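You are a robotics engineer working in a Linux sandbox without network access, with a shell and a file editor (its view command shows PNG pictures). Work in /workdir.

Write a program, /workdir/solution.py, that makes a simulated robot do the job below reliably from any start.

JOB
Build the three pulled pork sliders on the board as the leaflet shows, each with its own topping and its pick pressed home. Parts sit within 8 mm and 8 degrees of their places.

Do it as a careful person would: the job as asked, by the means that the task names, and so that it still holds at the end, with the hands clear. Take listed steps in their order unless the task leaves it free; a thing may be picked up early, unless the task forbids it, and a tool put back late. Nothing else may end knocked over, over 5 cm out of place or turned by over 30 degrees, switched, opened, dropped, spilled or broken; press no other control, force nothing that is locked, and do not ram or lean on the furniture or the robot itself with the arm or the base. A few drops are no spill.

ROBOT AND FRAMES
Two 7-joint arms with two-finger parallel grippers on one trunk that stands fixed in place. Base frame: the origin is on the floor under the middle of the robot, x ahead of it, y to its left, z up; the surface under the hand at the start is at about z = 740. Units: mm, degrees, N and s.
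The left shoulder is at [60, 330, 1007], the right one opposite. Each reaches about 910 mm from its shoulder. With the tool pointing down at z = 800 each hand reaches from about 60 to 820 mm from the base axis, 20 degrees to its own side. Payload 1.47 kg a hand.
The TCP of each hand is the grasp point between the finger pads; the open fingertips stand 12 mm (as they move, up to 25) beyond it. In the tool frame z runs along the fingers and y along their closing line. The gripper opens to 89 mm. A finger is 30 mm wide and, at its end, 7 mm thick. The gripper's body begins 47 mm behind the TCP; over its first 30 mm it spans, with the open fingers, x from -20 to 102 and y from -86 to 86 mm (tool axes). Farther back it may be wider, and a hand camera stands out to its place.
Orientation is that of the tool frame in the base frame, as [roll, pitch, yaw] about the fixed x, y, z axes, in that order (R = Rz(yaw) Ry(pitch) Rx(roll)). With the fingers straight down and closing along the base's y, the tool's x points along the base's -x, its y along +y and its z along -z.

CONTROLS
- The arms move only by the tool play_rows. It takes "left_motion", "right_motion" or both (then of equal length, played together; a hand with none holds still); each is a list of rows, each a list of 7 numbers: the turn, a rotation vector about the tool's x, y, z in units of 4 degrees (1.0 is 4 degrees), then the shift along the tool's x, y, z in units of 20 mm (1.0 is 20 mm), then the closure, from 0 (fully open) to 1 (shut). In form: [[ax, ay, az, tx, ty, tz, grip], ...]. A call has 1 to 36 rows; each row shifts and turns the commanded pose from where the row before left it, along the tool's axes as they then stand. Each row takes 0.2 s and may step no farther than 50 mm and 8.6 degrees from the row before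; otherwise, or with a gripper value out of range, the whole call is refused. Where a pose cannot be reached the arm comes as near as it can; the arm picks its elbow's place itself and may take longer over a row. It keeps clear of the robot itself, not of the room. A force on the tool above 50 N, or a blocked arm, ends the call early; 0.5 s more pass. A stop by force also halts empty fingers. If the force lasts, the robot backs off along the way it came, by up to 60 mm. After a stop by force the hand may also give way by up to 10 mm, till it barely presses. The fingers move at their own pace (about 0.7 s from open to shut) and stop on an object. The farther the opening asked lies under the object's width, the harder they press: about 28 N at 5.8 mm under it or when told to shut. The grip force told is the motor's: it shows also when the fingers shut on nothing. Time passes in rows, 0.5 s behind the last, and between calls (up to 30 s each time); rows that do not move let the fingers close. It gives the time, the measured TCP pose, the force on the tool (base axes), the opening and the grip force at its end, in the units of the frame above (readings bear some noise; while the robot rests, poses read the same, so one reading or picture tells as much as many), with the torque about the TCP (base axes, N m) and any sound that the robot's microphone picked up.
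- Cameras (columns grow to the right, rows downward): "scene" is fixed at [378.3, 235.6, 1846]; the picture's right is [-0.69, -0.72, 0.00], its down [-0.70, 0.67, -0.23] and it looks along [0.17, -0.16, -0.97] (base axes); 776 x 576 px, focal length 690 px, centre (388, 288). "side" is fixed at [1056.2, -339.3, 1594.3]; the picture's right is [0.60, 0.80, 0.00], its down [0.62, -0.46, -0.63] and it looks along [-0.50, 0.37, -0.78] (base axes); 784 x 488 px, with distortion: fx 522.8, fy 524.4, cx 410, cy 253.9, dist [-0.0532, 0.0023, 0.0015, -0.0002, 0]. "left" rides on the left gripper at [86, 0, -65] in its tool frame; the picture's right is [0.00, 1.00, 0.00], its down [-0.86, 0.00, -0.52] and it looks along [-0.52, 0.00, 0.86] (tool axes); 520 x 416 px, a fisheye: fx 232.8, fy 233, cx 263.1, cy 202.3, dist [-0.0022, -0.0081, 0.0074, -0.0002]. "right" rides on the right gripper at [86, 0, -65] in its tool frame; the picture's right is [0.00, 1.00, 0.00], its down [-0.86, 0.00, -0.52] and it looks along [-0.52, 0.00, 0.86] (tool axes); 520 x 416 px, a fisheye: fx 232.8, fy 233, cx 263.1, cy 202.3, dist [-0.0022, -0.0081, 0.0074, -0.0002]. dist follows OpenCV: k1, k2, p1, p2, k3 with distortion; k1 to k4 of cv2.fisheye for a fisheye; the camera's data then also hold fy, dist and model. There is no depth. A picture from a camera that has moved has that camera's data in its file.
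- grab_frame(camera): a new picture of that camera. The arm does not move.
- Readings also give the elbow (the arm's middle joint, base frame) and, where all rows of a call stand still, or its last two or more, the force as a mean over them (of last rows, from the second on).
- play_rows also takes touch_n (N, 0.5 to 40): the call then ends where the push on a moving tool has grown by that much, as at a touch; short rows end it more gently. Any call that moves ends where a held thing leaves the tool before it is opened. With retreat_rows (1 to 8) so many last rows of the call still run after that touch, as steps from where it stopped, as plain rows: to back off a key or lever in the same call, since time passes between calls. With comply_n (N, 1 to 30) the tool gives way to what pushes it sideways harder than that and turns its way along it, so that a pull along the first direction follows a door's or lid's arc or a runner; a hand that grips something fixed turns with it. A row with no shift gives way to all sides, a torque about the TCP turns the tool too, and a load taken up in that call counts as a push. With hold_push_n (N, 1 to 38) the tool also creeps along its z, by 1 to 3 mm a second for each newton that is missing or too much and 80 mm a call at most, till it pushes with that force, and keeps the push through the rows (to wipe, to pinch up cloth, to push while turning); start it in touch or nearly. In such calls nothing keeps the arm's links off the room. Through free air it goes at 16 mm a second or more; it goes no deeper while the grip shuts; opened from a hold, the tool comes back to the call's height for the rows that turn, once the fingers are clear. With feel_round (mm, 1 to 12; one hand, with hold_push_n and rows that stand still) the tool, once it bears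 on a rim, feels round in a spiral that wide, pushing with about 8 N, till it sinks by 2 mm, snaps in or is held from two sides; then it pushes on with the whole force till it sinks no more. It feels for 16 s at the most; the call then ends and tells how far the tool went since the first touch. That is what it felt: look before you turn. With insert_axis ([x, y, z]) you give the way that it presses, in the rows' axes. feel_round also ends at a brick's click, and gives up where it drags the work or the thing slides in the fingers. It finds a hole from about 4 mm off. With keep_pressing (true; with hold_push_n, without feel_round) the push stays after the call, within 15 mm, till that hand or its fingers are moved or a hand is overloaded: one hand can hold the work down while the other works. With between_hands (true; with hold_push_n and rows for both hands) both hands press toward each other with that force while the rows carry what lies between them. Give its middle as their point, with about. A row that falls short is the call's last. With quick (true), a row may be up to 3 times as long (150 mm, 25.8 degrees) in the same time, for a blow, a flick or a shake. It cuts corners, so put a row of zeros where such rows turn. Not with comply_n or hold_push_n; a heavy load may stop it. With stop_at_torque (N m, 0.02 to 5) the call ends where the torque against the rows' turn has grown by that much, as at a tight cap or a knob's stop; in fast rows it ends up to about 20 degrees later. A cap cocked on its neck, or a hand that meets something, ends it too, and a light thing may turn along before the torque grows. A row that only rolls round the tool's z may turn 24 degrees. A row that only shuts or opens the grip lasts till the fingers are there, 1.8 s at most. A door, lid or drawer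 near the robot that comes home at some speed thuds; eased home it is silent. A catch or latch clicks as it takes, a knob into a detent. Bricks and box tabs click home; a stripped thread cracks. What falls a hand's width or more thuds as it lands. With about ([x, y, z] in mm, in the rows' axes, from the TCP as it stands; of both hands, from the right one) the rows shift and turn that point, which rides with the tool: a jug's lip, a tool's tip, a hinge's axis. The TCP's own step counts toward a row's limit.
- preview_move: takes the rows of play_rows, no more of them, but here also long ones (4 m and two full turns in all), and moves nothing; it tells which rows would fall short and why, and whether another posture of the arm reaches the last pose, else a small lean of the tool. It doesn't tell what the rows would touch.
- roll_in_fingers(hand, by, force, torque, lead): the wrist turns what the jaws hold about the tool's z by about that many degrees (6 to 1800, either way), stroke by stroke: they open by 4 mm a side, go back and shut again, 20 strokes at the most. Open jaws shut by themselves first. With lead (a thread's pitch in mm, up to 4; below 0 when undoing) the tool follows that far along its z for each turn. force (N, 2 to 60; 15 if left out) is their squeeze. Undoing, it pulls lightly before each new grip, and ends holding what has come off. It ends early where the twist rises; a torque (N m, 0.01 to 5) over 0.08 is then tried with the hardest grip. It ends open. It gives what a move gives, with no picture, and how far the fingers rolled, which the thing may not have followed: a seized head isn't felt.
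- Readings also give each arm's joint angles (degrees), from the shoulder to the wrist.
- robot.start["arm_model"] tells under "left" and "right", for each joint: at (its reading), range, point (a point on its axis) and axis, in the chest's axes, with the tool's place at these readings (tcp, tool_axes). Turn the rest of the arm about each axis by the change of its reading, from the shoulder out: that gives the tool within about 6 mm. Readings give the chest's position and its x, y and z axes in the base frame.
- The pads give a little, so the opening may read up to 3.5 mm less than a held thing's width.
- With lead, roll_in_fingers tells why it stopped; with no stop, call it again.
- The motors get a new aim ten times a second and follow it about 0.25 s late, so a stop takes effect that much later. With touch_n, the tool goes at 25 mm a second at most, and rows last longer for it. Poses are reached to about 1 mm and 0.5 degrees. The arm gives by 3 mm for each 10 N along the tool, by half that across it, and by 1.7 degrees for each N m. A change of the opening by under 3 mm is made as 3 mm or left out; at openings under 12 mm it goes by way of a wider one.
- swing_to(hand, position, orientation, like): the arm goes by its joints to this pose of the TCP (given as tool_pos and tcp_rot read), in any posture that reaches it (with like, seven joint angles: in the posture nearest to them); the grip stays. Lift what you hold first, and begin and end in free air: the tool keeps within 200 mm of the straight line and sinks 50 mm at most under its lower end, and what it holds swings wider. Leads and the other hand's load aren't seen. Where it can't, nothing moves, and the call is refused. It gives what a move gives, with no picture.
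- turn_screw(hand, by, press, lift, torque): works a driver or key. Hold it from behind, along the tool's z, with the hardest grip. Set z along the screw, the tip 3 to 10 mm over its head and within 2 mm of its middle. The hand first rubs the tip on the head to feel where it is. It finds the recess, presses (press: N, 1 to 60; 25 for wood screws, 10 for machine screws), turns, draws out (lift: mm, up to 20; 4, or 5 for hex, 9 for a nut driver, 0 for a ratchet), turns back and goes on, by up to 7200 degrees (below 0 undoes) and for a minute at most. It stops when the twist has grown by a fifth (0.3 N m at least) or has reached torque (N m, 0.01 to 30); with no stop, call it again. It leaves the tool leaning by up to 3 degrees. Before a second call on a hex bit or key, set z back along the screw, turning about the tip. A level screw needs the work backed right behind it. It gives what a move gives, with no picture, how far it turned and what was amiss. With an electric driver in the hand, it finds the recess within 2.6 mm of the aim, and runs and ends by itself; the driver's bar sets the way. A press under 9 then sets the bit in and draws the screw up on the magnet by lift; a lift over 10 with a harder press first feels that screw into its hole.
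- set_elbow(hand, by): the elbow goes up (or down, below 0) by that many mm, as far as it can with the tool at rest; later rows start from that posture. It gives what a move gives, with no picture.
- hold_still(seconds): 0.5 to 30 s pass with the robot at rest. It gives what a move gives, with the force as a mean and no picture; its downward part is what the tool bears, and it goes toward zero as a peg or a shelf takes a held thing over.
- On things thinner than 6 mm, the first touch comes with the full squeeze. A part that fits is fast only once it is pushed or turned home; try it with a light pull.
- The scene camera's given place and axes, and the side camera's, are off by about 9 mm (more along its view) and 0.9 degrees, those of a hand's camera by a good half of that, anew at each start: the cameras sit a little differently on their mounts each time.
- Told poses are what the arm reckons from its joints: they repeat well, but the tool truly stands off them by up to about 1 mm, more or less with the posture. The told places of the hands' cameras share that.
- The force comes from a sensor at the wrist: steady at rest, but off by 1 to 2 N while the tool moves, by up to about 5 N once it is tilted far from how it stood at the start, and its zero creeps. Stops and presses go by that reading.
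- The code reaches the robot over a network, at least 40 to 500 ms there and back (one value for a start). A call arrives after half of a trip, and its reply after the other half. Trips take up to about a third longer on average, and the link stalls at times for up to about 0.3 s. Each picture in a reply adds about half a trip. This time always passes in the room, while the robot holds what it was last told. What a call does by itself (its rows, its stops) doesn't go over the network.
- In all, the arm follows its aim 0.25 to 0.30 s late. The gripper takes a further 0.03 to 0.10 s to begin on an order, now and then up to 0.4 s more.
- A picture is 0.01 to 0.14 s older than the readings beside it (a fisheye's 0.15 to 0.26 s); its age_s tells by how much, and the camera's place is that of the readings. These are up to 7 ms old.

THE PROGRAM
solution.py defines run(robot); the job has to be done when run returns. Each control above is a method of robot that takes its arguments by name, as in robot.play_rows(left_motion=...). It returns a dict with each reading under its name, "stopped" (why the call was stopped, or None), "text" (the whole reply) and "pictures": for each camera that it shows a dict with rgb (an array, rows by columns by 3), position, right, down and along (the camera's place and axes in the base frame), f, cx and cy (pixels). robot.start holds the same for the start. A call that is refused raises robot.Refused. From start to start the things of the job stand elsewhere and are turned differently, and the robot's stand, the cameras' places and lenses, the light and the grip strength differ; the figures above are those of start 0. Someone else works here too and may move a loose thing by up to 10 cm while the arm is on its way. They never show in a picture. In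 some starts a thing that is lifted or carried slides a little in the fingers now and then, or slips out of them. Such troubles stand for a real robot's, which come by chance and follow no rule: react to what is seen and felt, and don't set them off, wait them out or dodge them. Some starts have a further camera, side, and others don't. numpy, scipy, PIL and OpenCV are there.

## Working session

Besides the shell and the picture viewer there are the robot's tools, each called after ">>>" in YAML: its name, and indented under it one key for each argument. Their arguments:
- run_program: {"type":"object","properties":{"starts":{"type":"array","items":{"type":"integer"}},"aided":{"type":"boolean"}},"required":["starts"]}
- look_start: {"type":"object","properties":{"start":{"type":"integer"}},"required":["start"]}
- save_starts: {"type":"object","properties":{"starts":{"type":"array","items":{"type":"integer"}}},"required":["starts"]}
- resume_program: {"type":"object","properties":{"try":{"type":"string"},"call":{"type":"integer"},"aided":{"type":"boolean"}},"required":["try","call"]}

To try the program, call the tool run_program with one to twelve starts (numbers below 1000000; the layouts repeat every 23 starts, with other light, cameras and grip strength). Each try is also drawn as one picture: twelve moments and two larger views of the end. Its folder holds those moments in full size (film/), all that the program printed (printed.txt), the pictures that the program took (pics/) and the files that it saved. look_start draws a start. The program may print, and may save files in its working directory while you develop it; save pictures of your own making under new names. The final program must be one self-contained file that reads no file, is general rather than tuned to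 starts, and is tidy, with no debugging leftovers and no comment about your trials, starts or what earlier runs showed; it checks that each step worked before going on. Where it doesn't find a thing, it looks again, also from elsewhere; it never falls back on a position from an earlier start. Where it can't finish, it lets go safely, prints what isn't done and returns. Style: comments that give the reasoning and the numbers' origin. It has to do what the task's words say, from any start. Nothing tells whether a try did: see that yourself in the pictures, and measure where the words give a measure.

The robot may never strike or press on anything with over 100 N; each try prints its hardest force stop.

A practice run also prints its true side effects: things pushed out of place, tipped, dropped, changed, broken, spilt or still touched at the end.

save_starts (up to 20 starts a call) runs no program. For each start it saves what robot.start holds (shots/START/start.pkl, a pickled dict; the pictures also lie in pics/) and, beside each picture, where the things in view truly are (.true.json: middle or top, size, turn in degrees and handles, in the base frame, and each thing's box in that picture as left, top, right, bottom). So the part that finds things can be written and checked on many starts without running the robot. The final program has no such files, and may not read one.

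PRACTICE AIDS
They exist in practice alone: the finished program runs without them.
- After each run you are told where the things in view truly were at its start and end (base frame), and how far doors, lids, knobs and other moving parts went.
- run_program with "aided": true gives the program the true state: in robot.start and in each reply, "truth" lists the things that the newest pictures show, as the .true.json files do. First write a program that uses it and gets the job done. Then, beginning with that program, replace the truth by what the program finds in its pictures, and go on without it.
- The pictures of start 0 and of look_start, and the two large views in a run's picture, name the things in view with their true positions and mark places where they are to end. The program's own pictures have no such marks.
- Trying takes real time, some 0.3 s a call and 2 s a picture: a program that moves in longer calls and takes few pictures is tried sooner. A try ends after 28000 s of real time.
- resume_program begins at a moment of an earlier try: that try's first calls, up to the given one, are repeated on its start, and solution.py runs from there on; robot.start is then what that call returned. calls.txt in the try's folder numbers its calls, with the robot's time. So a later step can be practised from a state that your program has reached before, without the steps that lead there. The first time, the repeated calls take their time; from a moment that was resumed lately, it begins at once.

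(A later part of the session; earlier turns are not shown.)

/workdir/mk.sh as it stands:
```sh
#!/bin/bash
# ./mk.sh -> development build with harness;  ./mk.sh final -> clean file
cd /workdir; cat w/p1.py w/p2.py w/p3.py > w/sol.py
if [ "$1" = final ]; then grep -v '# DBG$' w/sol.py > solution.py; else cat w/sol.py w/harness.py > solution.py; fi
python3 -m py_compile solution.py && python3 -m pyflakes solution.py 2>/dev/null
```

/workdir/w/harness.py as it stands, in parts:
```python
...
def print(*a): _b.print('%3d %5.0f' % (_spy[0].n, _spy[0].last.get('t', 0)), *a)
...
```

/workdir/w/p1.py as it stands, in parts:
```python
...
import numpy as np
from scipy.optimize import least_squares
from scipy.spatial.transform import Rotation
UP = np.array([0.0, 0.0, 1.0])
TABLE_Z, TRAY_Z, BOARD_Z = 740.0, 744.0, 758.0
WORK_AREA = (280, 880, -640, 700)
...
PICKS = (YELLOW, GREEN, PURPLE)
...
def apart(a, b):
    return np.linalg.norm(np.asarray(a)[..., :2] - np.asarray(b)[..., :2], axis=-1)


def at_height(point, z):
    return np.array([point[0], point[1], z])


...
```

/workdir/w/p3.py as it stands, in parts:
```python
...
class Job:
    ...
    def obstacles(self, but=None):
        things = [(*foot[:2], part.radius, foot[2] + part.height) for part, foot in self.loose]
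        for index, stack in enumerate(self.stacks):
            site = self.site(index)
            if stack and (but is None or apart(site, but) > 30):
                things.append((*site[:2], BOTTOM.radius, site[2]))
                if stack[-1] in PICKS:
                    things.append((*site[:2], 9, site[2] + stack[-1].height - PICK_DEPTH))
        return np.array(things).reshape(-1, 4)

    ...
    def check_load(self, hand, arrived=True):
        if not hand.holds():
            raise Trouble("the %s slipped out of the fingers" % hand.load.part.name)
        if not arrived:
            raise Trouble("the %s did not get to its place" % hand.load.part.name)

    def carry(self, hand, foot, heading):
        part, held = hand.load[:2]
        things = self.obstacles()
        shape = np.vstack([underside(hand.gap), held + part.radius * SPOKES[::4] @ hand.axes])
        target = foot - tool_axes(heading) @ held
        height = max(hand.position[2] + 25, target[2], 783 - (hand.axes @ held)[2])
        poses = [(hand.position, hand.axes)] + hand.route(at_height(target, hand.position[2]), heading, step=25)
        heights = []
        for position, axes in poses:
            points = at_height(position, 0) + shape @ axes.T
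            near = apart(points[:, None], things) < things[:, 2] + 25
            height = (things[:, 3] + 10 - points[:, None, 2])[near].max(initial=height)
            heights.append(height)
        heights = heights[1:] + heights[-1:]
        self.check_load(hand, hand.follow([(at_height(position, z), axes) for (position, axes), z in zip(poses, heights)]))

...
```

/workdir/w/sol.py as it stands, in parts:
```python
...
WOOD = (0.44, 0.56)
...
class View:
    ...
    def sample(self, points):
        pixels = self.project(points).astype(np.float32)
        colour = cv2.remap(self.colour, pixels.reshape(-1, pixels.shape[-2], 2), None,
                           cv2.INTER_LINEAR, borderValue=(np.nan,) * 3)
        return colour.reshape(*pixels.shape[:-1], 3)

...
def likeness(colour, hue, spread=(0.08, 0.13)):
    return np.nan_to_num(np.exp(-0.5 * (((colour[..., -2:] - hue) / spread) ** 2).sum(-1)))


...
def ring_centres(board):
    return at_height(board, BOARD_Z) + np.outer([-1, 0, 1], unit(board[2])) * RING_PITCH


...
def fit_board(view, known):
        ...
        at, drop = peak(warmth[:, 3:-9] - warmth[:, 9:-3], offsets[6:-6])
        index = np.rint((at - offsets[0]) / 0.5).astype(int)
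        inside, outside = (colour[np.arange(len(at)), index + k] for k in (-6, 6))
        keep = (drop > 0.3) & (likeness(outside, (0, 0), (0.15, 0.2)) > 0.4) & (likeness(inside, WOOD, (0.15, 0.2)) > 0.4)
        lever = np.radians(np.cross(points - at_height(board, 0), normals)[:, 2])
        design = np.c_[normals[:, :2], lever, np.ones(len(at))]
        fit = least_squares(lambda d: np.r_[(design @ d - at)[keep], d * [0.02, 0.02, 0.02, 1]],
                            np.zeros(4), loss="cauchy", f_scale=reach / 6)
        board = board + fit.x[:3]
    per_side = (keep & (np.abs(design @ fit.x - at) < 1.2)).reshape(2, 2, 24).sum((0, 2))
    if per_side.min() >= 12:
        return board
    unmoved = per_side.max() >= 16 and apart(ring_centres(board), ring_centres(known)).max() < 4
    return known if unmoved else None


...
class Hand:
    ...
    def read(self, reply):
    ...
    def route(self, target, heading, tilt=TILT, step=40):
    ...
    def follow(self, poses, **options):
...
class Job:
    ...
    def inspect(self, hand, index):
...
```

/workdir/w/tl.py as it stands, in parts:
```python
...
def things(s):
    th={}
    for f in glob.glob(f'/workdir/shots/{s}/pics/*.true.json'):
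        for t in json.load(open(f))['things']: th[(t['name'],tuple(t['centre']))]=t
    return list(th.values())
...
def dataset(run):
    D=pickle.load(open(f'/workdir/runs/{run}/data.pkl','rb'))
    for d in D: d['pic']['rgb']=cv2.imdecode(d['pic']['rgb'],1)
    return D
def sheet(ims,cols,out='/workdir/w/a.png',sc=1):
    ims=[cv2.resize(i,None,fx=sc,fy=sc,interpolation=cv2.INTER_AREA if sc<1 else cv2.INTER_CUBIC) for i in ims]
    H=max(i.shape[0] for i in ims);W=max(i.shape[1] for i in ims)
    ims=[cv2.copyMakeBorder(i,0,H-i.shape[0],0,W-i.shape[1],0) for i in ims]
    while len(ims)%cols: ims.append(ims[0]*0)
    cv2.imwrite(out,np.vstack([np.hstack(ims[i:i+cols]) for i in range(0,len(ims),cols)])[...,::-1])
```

View /workdir/w/a.png

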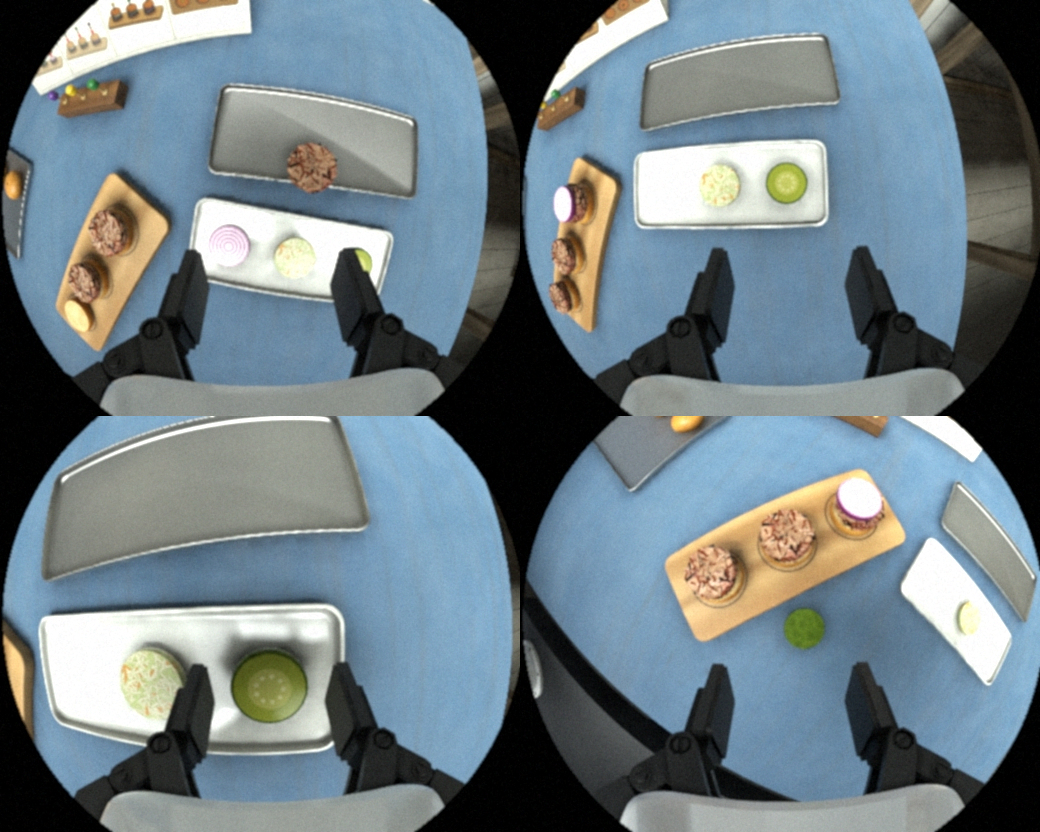

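```bash
cd /workdir; python3 - <<'E'
s=open('w/p3.py').read()
a=s.index("        height = max(hand.position[2] + 25, target[2]"); b=s.index("        self.check_load(hand, hand.follow([(at_height(position, z)")
s=s[:a]+'''        floor = (HOLDER_Z if part in PICKS else BOARD_Z) + 7 - (hand.axes @ held)[2]
        poses = [(hand.position, hand.axes)] + hand.route(at_height(target, hand.position[2]), heading, step=25)
        heights = []
        for position, axes in poses:
            points = at_height(position, 0) + shape @ axes.T
            near = apart(points[:, None], things) < things[:, 2] + 20
            heights.append((things[:, 3] + 9 - points[:, None, 2])[near].max(initial=floor))
        heights[-1] = max(heights[-1], target[2])
        heights = maximum_filter1d(heights, 3)
'''+s[b:]
s=s.replace('''        things = [(*foot[:2], part.radius, foot[2] + part.height) for part, foot in self.loose]
''','''        things = [(*foot[:2], part.radius, foot[2] + part.height) for part, foot in self.loose]
        things += [(*foot[:2], 28, HOLDER_Z) for part, foot in self.loose if part in PICKS]
''')
open('w/p3.py','w').write(s)
s=open('w/p1.py').read()
s=s.replace("TABLE_Z, TRAY_Z, BOARD_Z = 740.0, 744.0, 758.0","TABLE_Z, TRAY_Z, BOARD_Z, HOLDER_Z = 740.0, 744.0, 758.0, 768.0").replace("from scipy.optimize","from scipy.ndimage import maximum_filter1d\nfrom scipy.optimize")
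open('w/p1.py','w').write(s)
E
./mk.sh
```

```text
(no output)
```

>>> run_program:
  starts: [3,5,6,7,8,9,10,11,12,13]
  aided: true

```text
start 3: the program ran to its end; ended at 524 s after 347 calls; force stops 0; side effects: none; picture: runs/013_start3/film.png
truly, at the start (base frame, mm): slider board middle [521.0, -33.0, 749.0], turned -31.0 degrees; bun bottom middle [590.0, 417.0, 752.0], turned -105.0 degrees; pulled pork portion middle [736.0, -242.0, 753.0], turned -91.0 degrees; coleslaw portion middle [591.0, -305.0, 749.0], turned -95.0 degrees; bun top middle [680.0, 393.0, 757.0], turned -105.0 degrees; bun bottom middle [568.0, 335.0, 752.0], turned -105.0 degrees; pulled pork portion middle [735.0, -327.0, 753.0], turned -91.0 degrees; pickle slice middle [585.0, -382.0, 749.0], turned -95.0 degrees; bun top middle [658.0, 311.0, 757.0], turned -105.0 degrees; bun bottom middle [545.0, 253.0, 752.0], turned -105.0 degrees; pulled pork portion middle [734.0, -412.0, 753.0], turned -91.0 degrees; onion slice middle [597.0, -227.0, 749.0], turned -95.0 degrees; bun top middle [636.0, 229.0, 757.0], turned -105.0 degrees; yellow pick middle [778.0, 17.0, 777.0], turned -87.0 degrees; green pick middle [781.0, -28.0, 777.0], turned -87.0 degrees; purple pick middle [776.0, 62.0, 777.0], turned -87.0 degrees
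truly, at the end (base frame, mm): slider board middle [521.0, -33.0, 749.0], turned -31.0 degrees; bun bottom middle [445.0, 13.0, 766.0], turned -156.0 degrees; pulled pork portion middle [596.0, -78.0, 783.0], turned -74.0 degrees; coleslaw portion middle [443.0, 11.0, 797.0], turned -56.0 degrees; bun top middle [445.0, 11.0, 815.0], turned -151.0 degrees; bun bottom middle [520.0, -32.0, 766.0], turned -144.0 degrees; pulled pork portion middle [520.0, -33.0, 783.0], turned -60.0 degrees; pickle slice middle [520.0, -32.0, 796.0], turned -56.0 degrees; bun top middle [521.0, -30.0, 814.0], turned -140.0 degrees; bun bottom middle [597.0, -78.0, 766.0], turned -136.0 degrees; pulled pork portion middle [444.0, 11.0, 783.0], turned -42.0 degrees; onion slice middle [595.0, -78.0, 797.0], turned -81.0 degrees; bun top middle [593.0, -78.0, 815.0], turned -135.0 degrees; yellow pick middle [445.0, 11.0, 838.0], turned -104.0 degrees; green pick middle [521.0, -30.0, 836.0], turned -77.0 degrees; purple pick middle [593.0, -78.0, 838.0], turned -103.0 degrees
                                                                                                                                                                                                                                                                                                                                                                                                                                                                                                                                                                                                                                                                                                                                                                                                                                                                                                                                                                                                                                                                                                                                                                                                                                                                                                                                                                           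                                                                                                                                                                                                                                                                                                                                                                                                                                                                                                                                                                                                                                                                                                                                                                                                                                                                                                                                                                                                                                                                                                                                                                                                                       .

start 5: the program ran to its end; ended at 489 s after 327 calls; force stops 0; side effects: none; picture: runs/013_start5/film.png
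truly, at the start (base frame, mm): slider board middle [584.0, -6.0, 749.0], turned -54.0 degrees; bun bottom middle [588.0, 429.0, 752.0], turned -105.0 degrees; pulled pork portion middle [733.0, -227.0, 753.0], turned -95.0 degrees; coleslaw portion middle [579.0, -354.0, 749.0], turned -92.0 degrees; bun top middle [679.0, 406.0, 757.0], turned -105.0 degrees; bun bottom middle [566.0, 347.0, 752.0], turned -105.0 degrees; pulled pork portion middle [727.0, -312.0, 753.0], turned -95.0 degrees; pickle slice middle [576.0, -432.0, 749.0], turned -92.0 degrees; bun top middle [657.0, 323.0, 757.0], turned -105.0 degrees; bun bottom middle [545.0, 265.0, 752.0], turned -105.0 degrees; pulled pork portion middle [720.0, -397.0, 753.0], turned -95.0 degrees; onion slice middle [583.0, -276.0, 749.0], turned -92.0 degrees; bun top middle [636.0, 241.0, 757.0], turned -105.0 degrees; yellow pick middle [781.0, -36.0, 777.0], turned -90.0 degrees; green pick middle [781.0, -81.0, 777.0], turned -90.0 degrees; purple pick middle [781.0, 9.0, 777.0], turned -90.0 degrees
truly, at the end (base frame, mm): slider board middle [584.0, -6.0, 749.0], turned -54.0 degrees; bun bottom middle [530.0, 66.0, 766.0], turned -146.0 degrees; pulled pork portion middle [637.0, -77.0, 783.0], turned -79.0 degrees; coleslaw portion middle [532.0, 65.0, 797.0], turned -50.0 degrees; bun top middle [530.0, 66.0, 815.0], turned -140.0 degrees; bun bottom middle [582.0, -5.0, 766.0], turned -139.0 degrees; pulled pork portion middle [584.0, -6.0, 783.0], turned -65.0 degrees; pickle slice middle [585.0, -5.0, 797.0], turned -64.0 degrees; bun top middle [584.0, -5.0, 815.0], turned -136.0 degrees; bun bottom middle [635.0, -75.0, 766.0], turned -134.0 degrees; pulled pork portion middle [532.0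, 64.0, 783.0], turned -48.0 degrees; onion slice middle [637.0, -76.0, 797.0], turned -74.0 degrees; bun top middle [636.0, -76.0, 815.0], turned -134.0 degrees; yellow pick middle [530.0, 66.0, 838.0], turned -72.0 degrees; green pick middle [584.0, -5.0, 838.0], turned -78.0 degrees; purple pick middle [636.0, -76.0, 838.0], turned -100.0 degrees
                                                                                                                                                                                                                                                                                                                                                                                                                                                                                                                                                                                                                                                                                                                                                                                                                                                                                                                                                                                                                                                                                                                                                                                                                                                                                                                                                                                                                                                                                                                                                                                                                                                                                                                                                                                                                                                                                                                                                                                                                                                                                                                                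                                                                                                                                                                                                                                                                                                                                                                                                                                                                  .

start 6: the program ran to its end; ended at 544 s after 347 calls; force stops 0; side effects: none; picture: runs/013_start6/film.png
truly, at the start (base frame, mm): slider board middle [572.0, -55.0, 749.0], turned 151.0 degrees; bun bottom middle [582.0, 380.0, 752.0], turned -110.0 degrees; pulled pork portion middle [678.0, -319.0, 753.0], turned -92.0 degrees; coleslaw portion middle [481.0, -361.0, 749.0], turned -104.0 degrees; bun top middle [670.0, 349.0, 757.0], turned -110.0 degrees; bun bottom middle [553.0, 300.0, 752.0], turned -110.0 degrees; pulled pork portion middle [675.0, -404.0, 753.0], turned -92.0 degrees; pickle slice middle [462.0, -437.0, 749.0], turned -104.0 degrees; bun top middle [642.0, 269.0, 757.0], turned -110.0 degrees; bun bottom middle [525.0, 220.0, 752.0], turned -110.0 degrees; pulled pork portion middle [673.0, -489.0, 753.0], turned -92.0 degrees; onion slice middle [500.0, -286.0, 749.0], turned -104.0 degrees; bun top middle [613.0, 189.0, 757.0], turned -110.0 degrees; yellow pick middle [768.0, -33.0, 777.0], turned -90.0 degrees; green pick middle [768.0, -78.0, 777.0], turned -90.0 degrees; purple pick middle [768.0, 12.0, 777.0], turned -90.0 degrees
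truly, at the end (base frame, mm): slider board middle [572.0, -55.0, 749.0], turned 151.0 degrees; bun bottom middle [494.0, -12.0, 766.0], turned -155.0 degrees; pulled pork portion middle [648.0, -97.0, 783.0], turned -113.0 degrees; coleslaw portion middle [495.0, -13.0, 797.0], turned -64.0 degrees; bun top middle [497.0, -13.0, 815.0], turned -150.0 degrees; bun bottom middle [572.0, -55.0, 766.0], turned -143.0 degrees; pulled pork portion middle [573.0, -56.0, 783.0], turned -56.0 degrees; pickle slice middle [574.0, -55.0, 796.0], turned -61.0 degrees; bun top middle [575.0, -55.0, 814.0], turned -139.0 degrees; bun bottom middle [649.0, -97.0, 766.0], turned -133.0 degrees; pulled pork portion middle [495.0, -12.0, 783.0], turned -42.0 degrees; onion slice middle [650.0, -99.0, 797.0], turned -89.0 degrees; bun top middle [651.0, -97.0, 815.0], turned -132.0 degrees; yellow pick middle [497.0, -13.0, 838.0], turned -77.0 degrees; green pick middle [575.0, -55.0, 837.0], turned -82.0 degrees; purple pick middle [651.0, -97.0, 838.0], turned -101.0 degrees
                                                                                                                                                                                                                                                                                                                                                                                                                                                                                                                                                                                                                                                                                                                                                                                                                                                                                                                                                                                                                                                                                                                                                                                                                                                                                                                                                                      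                                                                                                                                                                                                                                                                                                                                                                                                                                                                                                                                                                                                                                                                                                                                                                                                                                                                                                                                                                                                                                                                                                                                                                                                                            .

start 7: the program ran to its end; ended at 203 s after 88 calls; force stops 0; side effects: none; picture: runs/013_start7/film.png
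truly, at the start (base frame, mm): slider board middle [537.0, 4.0, 749.0], turned -133.0 degrees; bun bottom middle [560.0, 425.0, 752.0], turned -69.0 degrees; pulled pork portion middle [700.0, -249.0, 753.0], turned -85.0 degrees; coleslaw portion middle [546.0, -307.0, 749.0], turned -92.0 degrees; bun top middle [648.0, 459.0, 757.0], turned -69.0 degrees; bun bottom middle [591.0, 345.0, 752.0], turned -69.0 degrees; pulled pork portion middle [707.0, -334.0, 753.0], turned -85.0 degrees; pickle slice middle [544.0, -385.0, 749.0], turned -92.0 degrees; bun top middle [679.0, 379.0, 757.0], turned -69.0 degrees; bun bottom middle [622.0, 266.0, 752.0], turned -69.0 degrees; pulled pork portion middle [713.0, -419.0, 753.0], turned -85.0 degrees; onion slice middle [549.0, -229.0, 749.0], turned -92.0 degrees; bun top middle [709.0, 300.0, 757.0], turned -69.0 degrees; yellow pick middle [743.0, 73.0, 777.0], turned -96.0 degrees; green pick middle [738.0, 28.0, 777.0], turned -96.0 degrees; purple pick middle [748.0, 118.0, 777.0], turned -96.0 degrees
truly, at the end (base frame, mm): slider board middle [537.0, 4.0, 749.0], turned -133.0 degrees; bun bottom middle [560.0, 425.0, 752.0], turned -69.0 degrees; pulled pork portion middle [700.0, -249.0, 753.0], turned -85.0 degrees; coleslaw portion middle [546.0, -307.0, 749.0], turned -92.0 degrees; bun top middle [648.0, 459.0, 757.0], turned -69.0 degrees; bun bottom middle [591.0, 345.0, 752.0], turned -69.0 degrees; pulled pork portion middle [707.0, -334.0, 753.0], turned -85.0 degrees; pickle slice middle [544.0, -385.0, 749.0], turned -92.0 degrees; bun top middle [679.0, 379.0, 757.0], turned -69.0 degrees; bun bottom middle [622.0, 266.0, 752.0], turned -69.0 degrees; pulled pork portion middle [713.0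, -419.0, 753.0], turned -85.0 degrees; onion slice middle [549.0, -229.0, 749.0], turned -92.0 degrees; bun top middle [709.0, 300.0, 757.0], turned -69.0 degrees; yellow pick middle [743.0, 73.0, 777.0], turned -96.0 degrees; green pick middle [738.0, 28.0, 777.0], turned -96.0 degrees; purple pick middle [748.0, 118.0, 777.0], turned -96.0 degrees
                                                                                                                                                                                                                                                                                                                                                                                                                                                                                                                                                                                                                                                                                                                                                                                                                                                                                                                                                                                                                                                                                                                                                                                                                                                                                                                                                                                                                                                                                                                                                                                                                                                                                                                                                                                                                                                                                                                                                                                                                                                                                                                               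                                                                                                                                                                                                                                                                                                                                                                                                                                                                   .

start 8: the program ran to its end; ended at 496 s after 261 calls; force stops 0; side effects: none; picture: runs/013_start8/film.png
truly, at the start (base frame, mm): slider board middle [505.0, 75.0, 749.0], turned 31.0 degrees; bun bottom middle [540.0, 455.0, 752.0], turned -74.0 degrees; pulled pork portion middle [662.0, -144.0, 753.0], turned -81.0 degrees; coleslaw portion middle [447.0, -207.0, 749.0], turned -61.0 degrees; bun top middle [631.0, 481.0, 757.0], turned -74.0 degrees; bun bottom middle [564.0, 374.0, 752.0], turned -74.0 degrees; pulled pork portion middle [674.0, -228.0, 753.0], turned -81.0 degrees; pickle slice middle [486.0, -275.0, 749.0], turned -61.0 degrees; bun top middle [654.0, 399.0, 757.0], turned -74.0 degrees; bun bottom middle [587.0, 292.0, 752.0], turned -74.0 degrees; pulled pork portion middle [687.0, -312.0, 753.0], turned -81.0 degrees; onion slice middle [409.0, -140.0, 749.0], turned -61.0 degrees; bun top middle [677.0, 318.0, 757.0], turned -74.0 degrees; yellow pick middle [733.0, 9.0, 777.0], turned -124.0 degrees; green pick middle [708.0, -28.0, 777.0], turned -124.0 degrees; purple pick middle [758.0, 47.0, 777.0], turned -124.0 degrees
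truly, at the end (base frame, mm): slider board middle [505.0, 75.0, 749.0], turned 31.0 degrees; bun bottom middle [540.0, 455.0, 752.0], turned -74.0 degrees; pulled pork portion middle [662.0, -144.0, 753.0], turned -81.0 degrees; coleslaw portion middle [447.0, -207.0, 749.0], turned -61.0 degrees; bun top middle [631.0, 481.0, 757.0], turned -74.0 degrees; bun bottom middle [564.0, 374.0, 752.0], turned -74.0 degrees; pulled pork portion middle [674.0, -228.0, 753.0], turned -81.0 degrees; pickle slice middle [486.0, -275.0, 749.0], turned -61.0 degrees; bun top middle [654.0, 399.0, 757.0], turned -74.0 degrees; bun bottom middle [587.0, 292.0, 752.0], turned -74.0 degrees; pulled pork portion middle [687.0, -312.0, 753.0], turned -81.0 degrees; onion slice middle [409.0, -140.0, 749.0], turned -61.0 degrees; bun top middle [677.0, 318.0, 757.0], turned -74.0 degrees; yellow pick middle [733.0, 9.0, 777.0], turned -124.0 degrees; green pick middle [708.0, -28.0, 777.0], turned -124.0 degrees; purple pick middle [758.0, 47.0, 777.0], turned -124.0 degrees
                                                                                                                                                                                                                                                                                                                                                                                                                                                                                                                                                                                                                                                                                                                                                                                                                                                                                                                                                                                                                                                                                                                                                                                                                                                                                                                                                                          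                                                                                                                                                                                                                                                                                                                                                                                                                                                                                                                                                                                                                                                                                                                                                                                                                                                                                                                                                                                                                                                                                                                                                                                                                        .

start 9: the program ran to its end; ended at 603 s after 329 calls; force stops 0; side effects: none; picture: runs/013_start9/film.png
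truly, at the start (base frame, mm): slider board middle [656.0, 12.0, 749.0], turned -93.0 degrees; bun bottom middle [589.0, 447.0, 752.0], turned -106.0 degrees; pulled pork portion middle [757.0, -260.0, 753.0], turned -101.0 degrees; coleslaw portion middle [542.0, -308.0, 749.0], turned -87.0 degrees; bun top middle [680.0, 422.0, 757.0], turned -106.0 degrees; bun bottom middle [566.0, 365.0, 752.0], turned -106.0 degrees; pulled pork portion middle [741.0, -343.0, 753.0], turned -101.0 degrees; pickle slice middle [546.0, -385.0, 749.0], turned -87.0 degrees; bun top middle [657.0, 340.0, 757.0], turned -106.0 degrees; bun bottom middle [544.0, 283.0, 752.0], turned -106.0 degrees; pulled pork portion middle [725.0, -427.0, 753.0], turned -101.0 degrees; onion slice middle [537.0, -230.0, 749.0], turned -87.0 degrees; bun top middle [634.0, 258.0, 757.0], turned -106.0 degrees; yellow pick middle [798.0, -113.0, 777.0], turned -76.0 degrees; green pick middle [808.0, -157.0, 777.0], turned -76.0 degrees; purple pick middle [787.0, -70.0, 777.0], turned -76.0 degrees
truly, at the end (base frame, mm): slider board middle [656.0, 12.0, 749.0], turned -93.0 degrees; bun bottom middle [651.0, -77.0, 766.0], turned -152.0 degrees; pulled pork portion middle [662.0, 100.0, 783.0], turned -69.0 degrees; coleslaw portion middle [662.0, 99.0, 797.0], turned -54.0 degrees; bun top middle [653.0, -76.0, 815.0], turned -148.0 degrees; bun bottom middle [655.0, 11.0, 766.0], turned -138.0 degrees; pulled pork portion middle [656.0, 12.0, 783.0], turned -70.0 degrees; pickle slice middle [656.0, 13.0, 796.0], turned -51.0 degrees; bun top middle [658.0, 12.0, 814.0], turned -133.0 degrees; bun bottom middle [661.0, 99.0, 766.0], turned -120.0 degrees; pulled pork portion middle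 [649.0, -77.0, 783.0], turned -70.0 degrees; onion slice middle [650.0, -77.0, 797.0], turned -75.0 degrees; bun top middle [662.0, 100.0, 815.0], turned -122.0 degrees; yellow pick middle [662.0, 100.0, 838.0], turned -58.0 degrees; green pick middle [658.0, 12.0, 837.0], turned -59.0 degrees; purple pick middle [653.0, -76.0, 838.0], turned -72.0 degrees
                                                                                                                                                                                                                                                                                                                                                                                                                                                                                                                                                                                                                                                                                                                                                                                                                                                                                                                                                                                                                                                                                                                                                                                                                                                                                                                                                                                                                                                                                                                                                                                                                                                                                                                                                                                                                                                                                                                                                                                                                                                                                                                        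                                                                                                                                                                                                                                                                                                                                                                                                                                                                          .

start 10: the program ran to its end; ended at 513 s after 327 calls; force stops 0; side effects: none; picture: runs/013_start10/film.png
truly, at the start (base frame, mm): slider board middle [558.0, 47.0, 749.0], turned 56.0 degrees; bun bottom middle [501.0, 457.0, 752.0], turned -88.0 degrees; pulled pork portion middle [702.0, -194.0, 753.0], turned -85.0 degrees; coleslaw portion middle [520.0, -286.0, 749.0], turned -72.0 degrees; bun top middle [595.0, 460.0, 757.0], turned -88.0 degrees; bun bottom middle [503.0, 372.0, 752.0], turned -88.0 degrees; pulled pork portion middle [710.0, -279.0, 753.0], turned -85.0 degrees; pickle slice middle [544.0, -360.0, 749.0], turned -72.0 degrees; bun top middle [597.0, 375.0, 757.0], turned -88.0 degrees; bun bottom middle [506.0, 287.0, 752.0], turned -88.0 degrees; pulled pork portion middle [718.0, -363.0, 753.0], turned -85.0 degrees; onion slice middle [496.0, -212.0, 749.0], turned -72.0 degrees; bun top middle [600.0, 290.0, 757.0], turned -88.0 degrees; yellow pick middle [783.0, -20.0, 777.0], turned -89.0 degrees; green pick middle [783.0, -65.0, 777.0], turned -89.0 degrees; purple pick middle [782.0, 25.0, 777.0], turned -89.0 degrees
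truly, at the end (base frame, mm): slider board middle [558.0, 47.0, 749.0], turned 56.0 degrees; bun bottom middle [508.0, -24.0, 766.0], turned -142.0 degrees; pulled pork portion middle [607.0, 120.0, 783.0], turned -58.0 degrees; coleslaw portion middle [607.0, 119.0, 797.0], turned -38.0 degrees; bun top middle [509.0, -26.0, 815.0], turned -140.0 degrees; bun bottom middle [556.0, 46.0, 766.0], turned -125.0 degrees; pulled pork portion middle [559.0, 47.0, 783.0], turned -52.0 degrees; pickle slice middle [558.0, 47.0, 796.0], turned -30.0 degrees; bun top middle [561.0, 47.0, 814.0], turned -123.0 degrees; bun bottom middle [608.0, 120.0, 766.0], turned -103.0 degrees; pulled pork portion middle [507.0, -27.0, 783.0], turned -46.0 degrees; onion slice middle [507.0, -26.0, 797.0], turned -52.0 degrees; bun top middle [609.0, 122.0, 815.0], turned -104.0 degrees; yellow pick middle [609.0, 122.0, 838.0], turned -59.0 degrees; green pick middle [561.0, 47.0, 837.0], turned -72.0 degrees; purple pick middle [509.0, -26.0, 838.0], turned -104.0 degrees
                                                                                                                                                                                                                                                                                                                                                                                                                                                                                                                                                                                                                                                                                                                                                                                                                                                                                                                                                                                                                                                                                                                                                                                                                                                                                                                                                                              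                                                                                                                                                                                                                                                                                                                                                                                                                                                                                                                                                                                                                                                                                                                                                                                                                                                                                                                                                                                                                                                                                                                                                                                                                    .

start 11: the program ran to its end; ended at 381 s after 240 calls; force stops 0; side effects: none; picture: runs/013_start11/film.png
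truly, at the start (base frame, mm): slider board middle [542.0, 42.0, 749.0], turned -150.0 degrees; bun bottom middle [620.0, 510.0, 752.0], turned -109.0 degrees; pulled pork portion middle [701.0, -173.0, 753.0], turned -86.0 degrees; coleslaw portion middle [511.0, -265.0, 749.0], turned -84.0 degrees; bun top middle [709.0, 479.0, 757.0], turned -109.0 degrees; bun bottom middle [592.0, 430.0, 752.0], turned -109.0 degrees; pulled pork portion middle [706.0, -258.0, 753.0], turned -86.0 degrees; pickle slice middle [520.0, -343.0, 749.0], turned -84.0 degrees; bun top middle [681.0, 399.0, 757.0], turned -109.0 degrees; bun bottom middle [564.0, 350.0, 752.0], turned -109.0 degrees; pulled pork portion middle [712.0, -343.0, 753.0], turned -86.0 degrees; onion slice middle [502.0, -187.0, 749.0], turned -84.0 degrees; bun top middle [653.0, 319.0, 757.0], turned -109.0 degrees; yellow pick middle [739.0, 91.0, 777.0], turned -85.0 degrees; green pick middle [743.0, 46.0, 777.0], turned -85.0 degrees; purple pick middle [735.0, 136.0, 777.0], turned -85.0 degrees
truly, at the end (base frame, mm): slider board middle [542.0, 42.0, 749.0], turned -150.0 degrees; bun bottom middle [620.0, 510.0, 752.0], turned -109.0 degrees; pulled pork portion middle [701.0, -173.0, 753.0], turned -86.0 degrees; coleslaw portion middle [511.0, -265.0, 749.0], turned -84.0 degrees; bun top middle [709.0, 479.0, 757.0], turned -109.0 degrees; bun bottom middle [592.0, 430.0, 752.0], turned -109.0 degrees; pulled pork portion middle [706.0, -258.0, 753.0], turned -86.0 degrees; pickle slice middle [520.0, -343.0, 749.0], turned -84.0 degrees; bun top middle [681.0, 399.0, 757.0], turned -109.0 degrees; bun bottom middle [564.0, 350.0, 752.0], turned -109.0 degrees; pulled pork portion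 middle [712.0, -343.0, 753.0], turned -86.0 degrees; onion slice middle [502.0, -187.0, 749.0], turned -84.0 degrees; bun top middle [653.0, 319.0, 757.0], turned -109.0 degrees; yellow pick middle [739.0, 91.0, 777.0], turned -85.0 degrees; green pick middle [743.0, 46.0, 777.0], turned -85.0 degrees; purple pick middle [735.0, 136.0, 777.0], turned -85.0 degrees
                                                                                                                                                                                                                                                                                                                                                                                                                                                                                                                                                                                                                                                                                                                                                                                                                                                                                                                                                                                                                                                                                                                                                                                                                                                                                                                                                                                                                                                                                                                                                                                                                                                                                                                                                                                                                                                                                                                                                                                                                                                                                                                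                                                                                                                                                                                                                                                                                                                                                                                                                                                                                  .

start 12: the program ran to its end; ended at 184 s after 88 calls; force stops 0; side effects: none; picture: runs/013_start12/film.png
truly, at the start (base frame, mm): slider board middle [559.0, 111.0, 749.0], turned -156.0 degrees; bun bottom middle [548.0, 463.0, 752.0], turned -68.0 degrees; pulled pork portion middle [667.0, -151.0, 753.0], turned -83.0 degrees; coleslaw portion middle [453.0, -193.0, 749.0], turned -85.0 degrees; bun top middle [635.0, 499.0, 757.0], turned -68.0 degrees; bun bottom middle [580.0, 385.0, 752.0], turned -68.0 degrees; pulled pork portion middle [678.0, -235.0, 753.0], turned -83.0 degrees; pickle slice middle [459.0, -271.0, 749.0], turned -85.0 degrees; bun top middle [667.0, 420.0, 757.0], turned -68.0 degrees; bun bottom middle [612.0, 306.0, 752.0], turned -68.0 degrees; pulled pork portion middle [689.0, -319.0, 753.0], turned -83.0 degrees; onion slice middle [447.0, -116.0, 749.0], turned -85.0 degrees; bun top middle [699.0, 341.0, 757.0], turned -68.0 degrees; yellow pick middle [768.0, 14.0, 777.0], turned -98.0 degrees; green pick middle [761.0, -30.0, 777.0], turned -98.0 degrees; purple pick middle [774.0, 59.0, 777.0], turned -98.0 degrees
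truly, at the end (base frame, mm): slider board middle [559.0, 111.0, 749.0], turned -156.0 degrees; bun bottom middle [548.0, 463.0, 752.0], turned -68.0 degrees; pulled pork portion middle [667.0, -151.0, 753.0], turned -83.0 degrees; coleslaw portion middle [453.0, -193.0, 749.0], turned -85.0 degrees; bun top middle [635.0, 499.0, 757.0], turned -68.0 degrees; bun bottom middle [580.0, 385.0, 752.0], turned -68.0 degrees; pulled pork portion middle [678.0, -235.0, 753.0], turned -83.0 degrees; pickle slice middle [459.0, -271.0, 749.0], turned -85.0 degrees; bun top middle [667.0, 420.0, 757.0], turned -68.0 degrees; bun bottom middle [612.0, 306.0, 752.0], turned -68.0 degrees; pulled pork portion middle [689.0, -319.0, 753.0], turned -83.0 degrees; onion slice middle [447.0, -116.0, 749.0], turned -85.0 degrees; bun top middle [699.0, 341.0, 757.0], turned -68.0 degrees; yellow pick middle [768.0, 14.0, 777.0], turned -98.0 degrees; green pick middle [761.0, -30.0, 777.0], turned -98.0 degrees; purple pick middle [774.0, 59.0, 777.0], turned -98.0 degrees
                                                                                                                                                                                                                                                                                                                                                                                                                                                                                                                                                                                                                                                                                                                                                                                                                                                                                                                                                                                                                                                                                                                                                                                                                                                                                                                                                                         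                                                                                                                                                                                                                                                                                                                                                                                                                                                                                                                                                                                                                                                                                                                                                                                                                                                                                                                                                                                                                                                                                                                                                                                                                         .

start 13: the program ran to its end; ended at 179 s after 90 calls; force stops 0; side effects: none; picture: runs/013_start13/film.png
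truly, at the start (base frame, mm): slider board middle [517.0, 80.0, 749.0], turned -162.0 degrees; bun bottom middle [512.0, 433.0, 752.0], turned -97.0 degrees; pulled pork portion middle [702.0, -231.0, 753.0], turned -69.0 degrees; coleslaw portion middle [527.0, -232.0, 749.0], turned -86.0 degrees; bun top middle [605.0, 421.0, 757.0], turned -97.0 degrees; bun bottom middle [501.0, 348.0, 752.0], turned -97.0 degrees; pulled pork portion middle [732.0, -311.0, 753.0], turned -69.0 degrees; pickle slice middle [533.0, -310.0, 749.0], turned -86.0 degrees; bun top middle [594.0, 337.0, 757.0], turned -97.0 degrees; bun bottom middle [490.0, 264.0, 752.0], turned -97.0 degrees; pulled pork portion middle [763.0, -390.0, 753.0], turned -69.0 degrees; onion slice middle [522.0, -154.0, 749.0], turned -86.0 degrees; bun top middle [584.0, 252.0, 757.0], turned -97.0 degrees; yellow pick middle [784.0, 140.0, 777.0], turned -59.0 degrees; green pick middle [808.0, 102.0, 777.0], turned -59.0 degrees; purple pick middle [761.0, 179.0, 777.0], turned -59.0 degrees
truly, at the end (base frame, mm): slider board middle [517.0, 80.0, 749.0], turned -162.0 degrees; bun bottom middle [512.0, 433.0, 752.0], turned -97.0 degrees; pulled pork portion middle [702.0, -231.0, 753.0], turned -69.0 degrees; coleslaw portion middle [527.0, -232.0, 749.0], turned -86.0 degrees; bun top middle [605.0, 421.0, 757.0], turned -97.0 degrees; bun bottom middle [501.0, 348.0, 752.0], turned -97.0 degrees; pulled pork portion middle [732.0, -311.0, 753.0], turned -69.0 degrees; pickle slice middle [533.0, -310.0, 749.0], turned -86.0 degrees; bun top middle [594.0, 337.0, 757.0], turned -97.0 degrees; bun bottom middle [490.0, 264.0, 752.0], turned -97.0 degrees; pulled pork portion middle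 [763.0, -390.0, 753.0], turned -69.0 degrees; onion slice middle [522.0, -154.0, 749.0], turned -86.0 degrees; bun top middle [584.0, 252.0, 757.0], turned -97.0 degrees; yellow pick middle [784.0, 140.0, 777.0], turned -59.0 degrees; green pick middle [808.0, 102.0, 777.0], turned -59.0 degrees; purple pick middle [761.0, 179.0, 777.0], turned -59.0 degrees
                                                                                                                                                                                                                                                                                                                                                                                                                                                                                                                                                                                                                                                                                                                                                                                                                                                                                                                                                                                                                                                                                                                                                                                                                                                                                                                                                                                                                                                                                                                                                                                                                                                                                                                                                                                                                                                                                                                                                                                                                                                                                                                      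                                                                                                                                                                                                                                                                                                                                                                                                                                                                            .
```

```bash
cd /workdir; cat > ev.sh <<'E'
#!/bin/bash
for d in runs/$1_*; do echo "== $d"; grep -v 'heard: snap' $d/printed.txt | grep -E '>>|!!|Setback|again|Stopped|Not done|doubt|Error|tilt ([3-9]|[1-9][0-9]+) ' | cut -c1-150 | head -${2:-14}; done
E
chmod +x ev.sh; ./ev.sh 013
```

```text
== runs/013_start10
== runs/013_start11
 24    41 looking again: the board is not seen
 47    78 looking again: the board is not seen
 72   116 looking again: the board is not seen
 95   152 looking again: the board is not seen
118   189 looking again: the board is not seen
141   225 looking again: the board is not seen
169   266 looking again: the board is not seen
192   303 looking again: the board is not seen
215   339 looking again: the board is not seen
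238   376 looking again: the board is not seen
238   376 Stopped because the board was not found.
238   376 Not done: bun bottom on slider 1, bun bottom on slider 2, bun bottom on slider 3, pulled pork on slider 1, pulled pork on slider 2, pulled p
== runs/013_start12
  9    19 looking again: the board is not seen
 18    41 looking again: the board is not seen
 25    52 looking again: the board is not seen
 36    73 looking again: the board is not seen
 45    95 looking again: the board is not seen
 52   108 looking again: the board is not seen
 61   125 looking again: the board is not seen
 70   146 looking again: the board is not seen
 77   161 looking again: the board is not seen
 86   177 looking again: the board is not seen
 86   177 Stopped because the board was not found.
 86   177 Not done: bun bottom on slider 1, bun bottom on slider 2, bun bottom on slider 3, pulled pork on slider 1, pulled pork on slider 2, pulled p
== runs/013_start13
 12    22 looking again: the board is not seen
 23    45 looking again: the board is not seen
 30    54 looking again: the board is not seen
 39    72 looking again: the board is not seen
 48    94 looking again: the board is not seen
 55   106 looking again: the board is not seen
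 66   125 looking again: the board is not seen
 75   146 looking again: the board is not seen
 80   157 looking again: the board is not seen
 88   172 looking again: the board is not seen
 88   172 Stopped because the board was not found.
 88   172 Not done: bun bottom on slider 1, bun bottom on slider 2, bun bottom on slider 3, pulled pork on slider 1, pulled pork on slider 2, pulled p
== runs/013_start3
210   314    >> stopped in row 2 (left hand): the held thing left the tool; the commanded pose is now the measured one
210   314 Setback: the bun top slipped out of the fingers
222   331    ~ held bun top [473.0, 3.0, 822.0] tilt 4 pic 57
258   385    >> stopped in row 13 (left hand): the force on the tool changed by as much as was asked; the commanded pose now lies on the row's line, a
262   392    >> stopped in row 12 (left hand): the force on the tool changed by as much as was asked; the commanded pose now lies on the row's line, a
== runs/013_start5
 43    69    ~ held bun bottom [585.0, -41.0, 779.0] tilt 3 pic 15
== runs/013_start6
208   324 Setback: the bun top of slider 3 is not in its place
== runs/013_start7
  9    21 looking again: the board is not seen
 18    45 looking again: the board is not seen
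 25    57 looking again: the board is not seen
 34    77 looking again: the board is not seen
 43   102 looking again: the board is not seen
 50   116 looking again: the board is not seen
 61   139 looking again: the board is not seen
 70   162 looking again: the board is not seen
 77   177 looking again: the board is not seen
 86   196 looking again: the board is not seen
 86   196 Stopped because the board was not found.
 86   196 Not done: bun bottom on slider 1, bun bottom on slider 2, bun bottom on slider 3, pulled pork on slider 1, pulled pork on slider 2, pulled p
== runs/013_start8
 26    53 looking again: the board is not seen
 53   103 looking again: the board is not seen
 80   151 looking again: the board is not seen
108   203 looking again: the board is not seen
134   252 looking again: the board is not seen
159   299 looking again: the board is not seen
184   346 looking again: the board is not seen
209   394 looking again: the board is not seen
234   440 looking again: the board is not seen
259   489 looking again: the board is not seen
259   489 Stopped because the board was not found.
259   489 Not done: bun bottom on slider 1, bun bottom on slider 2, bun bottom on slider 3, pulled pork on slider 1, pulled pork on slider 2, pulled p
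== runs/013_start9
170   314    >> stopped in row 2 (right hand): the held thing left the tool; the commanded pose is now the measured one
```

```bash
cd /workdir; cat > w/t7.py <<'E'
import sys; sys.path.insert(0,'/workdir/w')
from tl import *
from sol import *
ims=[]
for r in ('7','8','11','12','13'):
    D=dataset('013_start'+r); b=[t for t in things(int(r)) if 'board' in t['name']][0]; B=np.array([*b['centre'][:2],b['yaw']])
    for i,d in enumerate(D[:14]):
        if d['cam']=='scene': continue
        v=View(d['pic'])
        if fit_board(v,B) is None or fit_board(v,B) is B:
            c=v.sample(ring_centres(B)+0)
            print(r,i,d['tag'],fit_board(v,B),'wood',np.round(c*100)); ims.append(d['pic']['rgb']); break
sheet(ims,3)
E
python3 w/t7.py
```

```text
7 2 ['look', 'calibrate_hand', 'find_board', 'build'] None wood [[14. 43. 53.]
 [19. 41. 49.]
 [29. 41. 48.]]
8 2 ['look', 'calibrate_hand', 'find_board', 'build'] None wood [[40. 39. 47.]
 [29. 40. 49.]
 [27. 42. 53.]]
11 8 ['look', 'calibrate_hand', 'find_board', 'build'] None wood [[22. 42. 56.]
 [41. 41. 50.]
 [50. 41. 49.]]
12 2 ['look', 'calibrate_hand', 'find_board', 'build'] None wood [[14. 43. 56.]
 [39. 40. 47.]
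 [51. 37. 44.]]
13 2 ['look', 'calibrate_hand', 'find_board', 'build'] None wood [[16. 43. 55.]
 [48. 38. 45.]
 [51. 38. 44.]]
```

View /workdir/w/a.png

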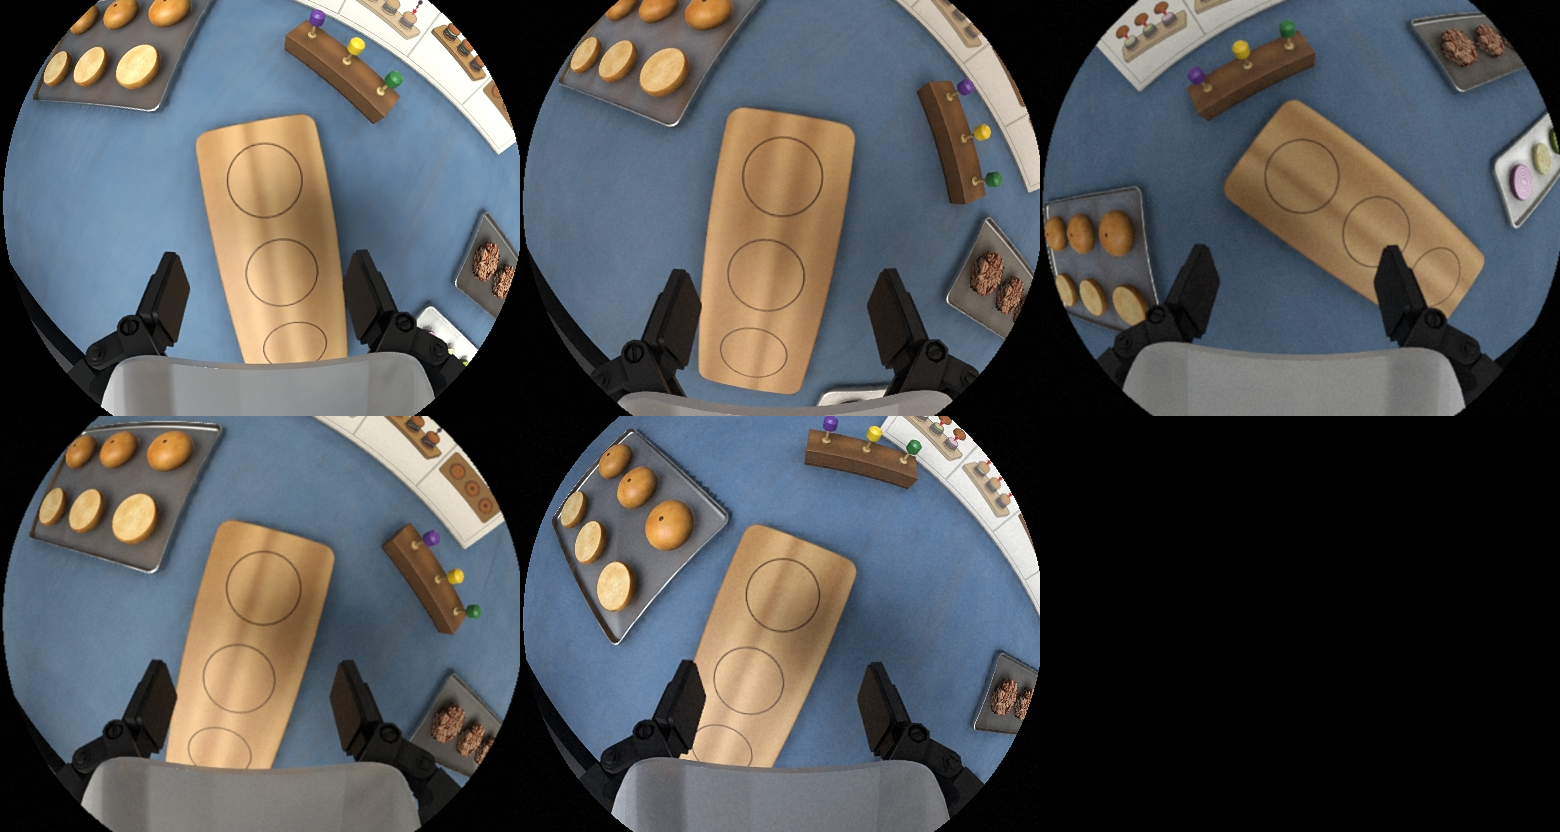

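```bash
cd /workdir; cat > w/t8.py <<'E'
import sys; sys.path.insert(0,'/workdir/w')
from tl import *
import sol, inspect
from sol import *
src=inspect.getsource(fit_board).replace("        board = board + fit.x[:3]\n","        board = board + fit.x[:3]\n        print(reach,fit.x,'drop',(drop>0.3).reshape(4,24).sum(1),'out',(likeness(outside, (0, 0), (0.15, 0.2)) > 0.4).reshape(4,24).sum(1),'in',(likeness(inside, WOOD, (0.15, 0.2)) > 0.4).reshape(4,24).sum(1),'keep',keep.reshape(4,24).sum(1),'inl',(keep & (np.abs(design @ fit.x - at) < 1.2)).reshape(4,24).sum(1))\n").replace("    per_side =","    print(np.where(keep,at-design@fit.x,np.nan).reshape(4,24))\n    per_side =")
exec(src)
for r,i in (('7',2),('8',2),('11',8),('13',2)):
    d=dataset('013_start'+r)[i]; b=[t for t in things(int(r)) if 'board' in t['name']][0]; B=np.array([*b['centre'][:2],b['yaw']])
    print(r); fit_board(View(d['pic']),B)
E
python3 w/t8.py
```

```text
7
16 [-1.1 -3.1  0.4 -2.9] drop [ 0 22 24 20] out [ 0 18 24 20] in [ 0 22 24 21] keep [ 0 18 24 20] inl [ 0 18 24 20]
6 [ 0.  -0.   0.  -2.9] drop [ 0 20 24 20] out [ 0 19 24 20] in [ 0 22 24 20] keep [ 0 19 24 20] inl [ 0 19 24 20]
3 [-3.9 -0.1  0.1 -0. ] drop [0 2 5 0] out [ 0 19 24 20] in [ 0 22 24 20] keep [0 1 5 0] inl [0 1 5 0]
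[[nan nan nan nan nan nan nan nan nan nan nan nan nan nan nan nan nan nan nan nan nan nan nan nan]
 [nan nan nan nan nan nan -0. nan nan nan nan nan nan nan nan nan nan nan nan nan nan nan nan nan]
 [nan nan nan nan nan  0. -0.  0.  0. -0. nan nan nan nan nan nan nan nan nan nan nan nan nan nan]
 [nan nan nan nan nan nan nan nan nan nan nan nan nan nan nan nan nan nan nan nan nan nan nan nan]]
8
16 [-6.8 -6.8  0.1  2.1] drop [24 22 24 24] out [24 21 24 24] in [24 24 24 24] keep [24 21 24 24] inl [24 19 23 23]
6 [-0.6  1.   0.   2.7] drop [24 22 24 24] out [24 20 24 24] in [24 24 24 24] keep [24 20 24 24] inl [24  0 24 24]
3 [-0.5 -1.8  0.   1.2] drop [ 2 22  3 24] out [24 20 24 24] in [24 24 24 24] keep [ 2 20  3 24] inl [ 0 20  3 24]
[[ nan  nan  nan  nan  nan  nan  nan  nan  nan  nan  nan  nan  nan  nan  nan  nan  2.9  nan  nan  nan  nan  nan  2.9  nan]
 [-0.1 -0.  -0.  -0.  -0.   0.1 -0.1 -0.1  0.   0.  -0.1  0.   0.   0.1 -0.1  nan  nan  nan  nan -0.   0.1  0.1  0.   0. ]
 [ 0.1 -0.1  0.1  nan  nan  nan  nan  nan  nan  nan  nan  nan  nan  nan  nan  nan  nan  nan  nan  nan  nan  nan  nan  nan]
 [-0.2  0.   0.1  0.2  0.   0.1  0.1  0.1  0.   0.  -0.1 -0.  -0.1 -0.1 -0.1 -0.1  0.  -0.  -0.1 -0.1 -0.   0.2 -0.   0. ]]
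11
16 [ 7.   4.4  0.4 -6.2] drop [20 23 24 16] out [22 24 24 20] in [20 23 24 15] keep [20 23 24 15] inl [14 15 23  0]
6 [-1.3  2.2 -0.4 -2.9] drop [ 0 16  0 16] out [22 24 24 20] in [ 8 24 24 16] keep [ 0 16  0 16] inl [ 0 16  0 16]
3 [-1.3  2.2 -0.  -0.1] drop [0 3 0 1] out [21 24 24 20] in [ 0 24  0 16] keep [0 3 0 1] inl [0 3 0 0]
[[ nan  nan  nan  nan  nan  nan  nan  nan  nan  nan  nan  nan  nan  nan  nan  nan  nan  nan  nan  nan  nan  nan  nan  nan]
 [ nan  nan  nan  nan  nan  0.   nan  nan  nan  nan  nan -0.   nan -0.   nan  nan  nan  nan  nan  nan  nan  nan  nan  nan]
 [ nan  nan  nan  nan  nan  nan  nan  nan  nan  nan  nan  nan  nan  nan  nan  nan  nan  nan  nan  nan  nan  nan  nan  nan]
 [ nan  nan  nan  nan  nan  nan  nan  nan  nan  nan  nan -5.2  nan  nan  nan  nan  nan  nan  nan  nan  nan  nan  nan  nan]]
13
16 [-2.6 -0.4 -0.9 -3.7] drop [ 0 19 24 15] out [ 0 19 24 16] in [ 0 20 24 13] keep [ 0 19 24 12] inl [ 0 19 24 12]
6 [-0.   0.1 -0.  -3.7] drop [ 0 19 24 12] out [ 0 19 24 12] in [ 0 19 24 12] keep [ 0 19 24 12] inl [ 0 19 24 12]
3 [0. 0. 0. 0.] drop [0 0 0 0] out [ 0 19 24 13] in [ 0 19 24 12] keep [0 0 0 0] inl [0 0 0 0]
[[nan nan nan nan nan nan nan nan nan nan nan nan nan nan nan nan nan nan nan nan nan nan nan nan]
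 [nan nan nan nan nan nan nan nan nan nan nan nan nan nan nan nan nan nan nan nan nan nan nan nan]
 [nan nan nan nan nan nan nan nan nan nan nan nan nan nan nan nan nan nan nan nan nan nan nan nan]
 [nan nan nan nan nan nan nan nan nan nan nan nan nan nan nan nan nan nan nan nan nan nan nan nan]]
```

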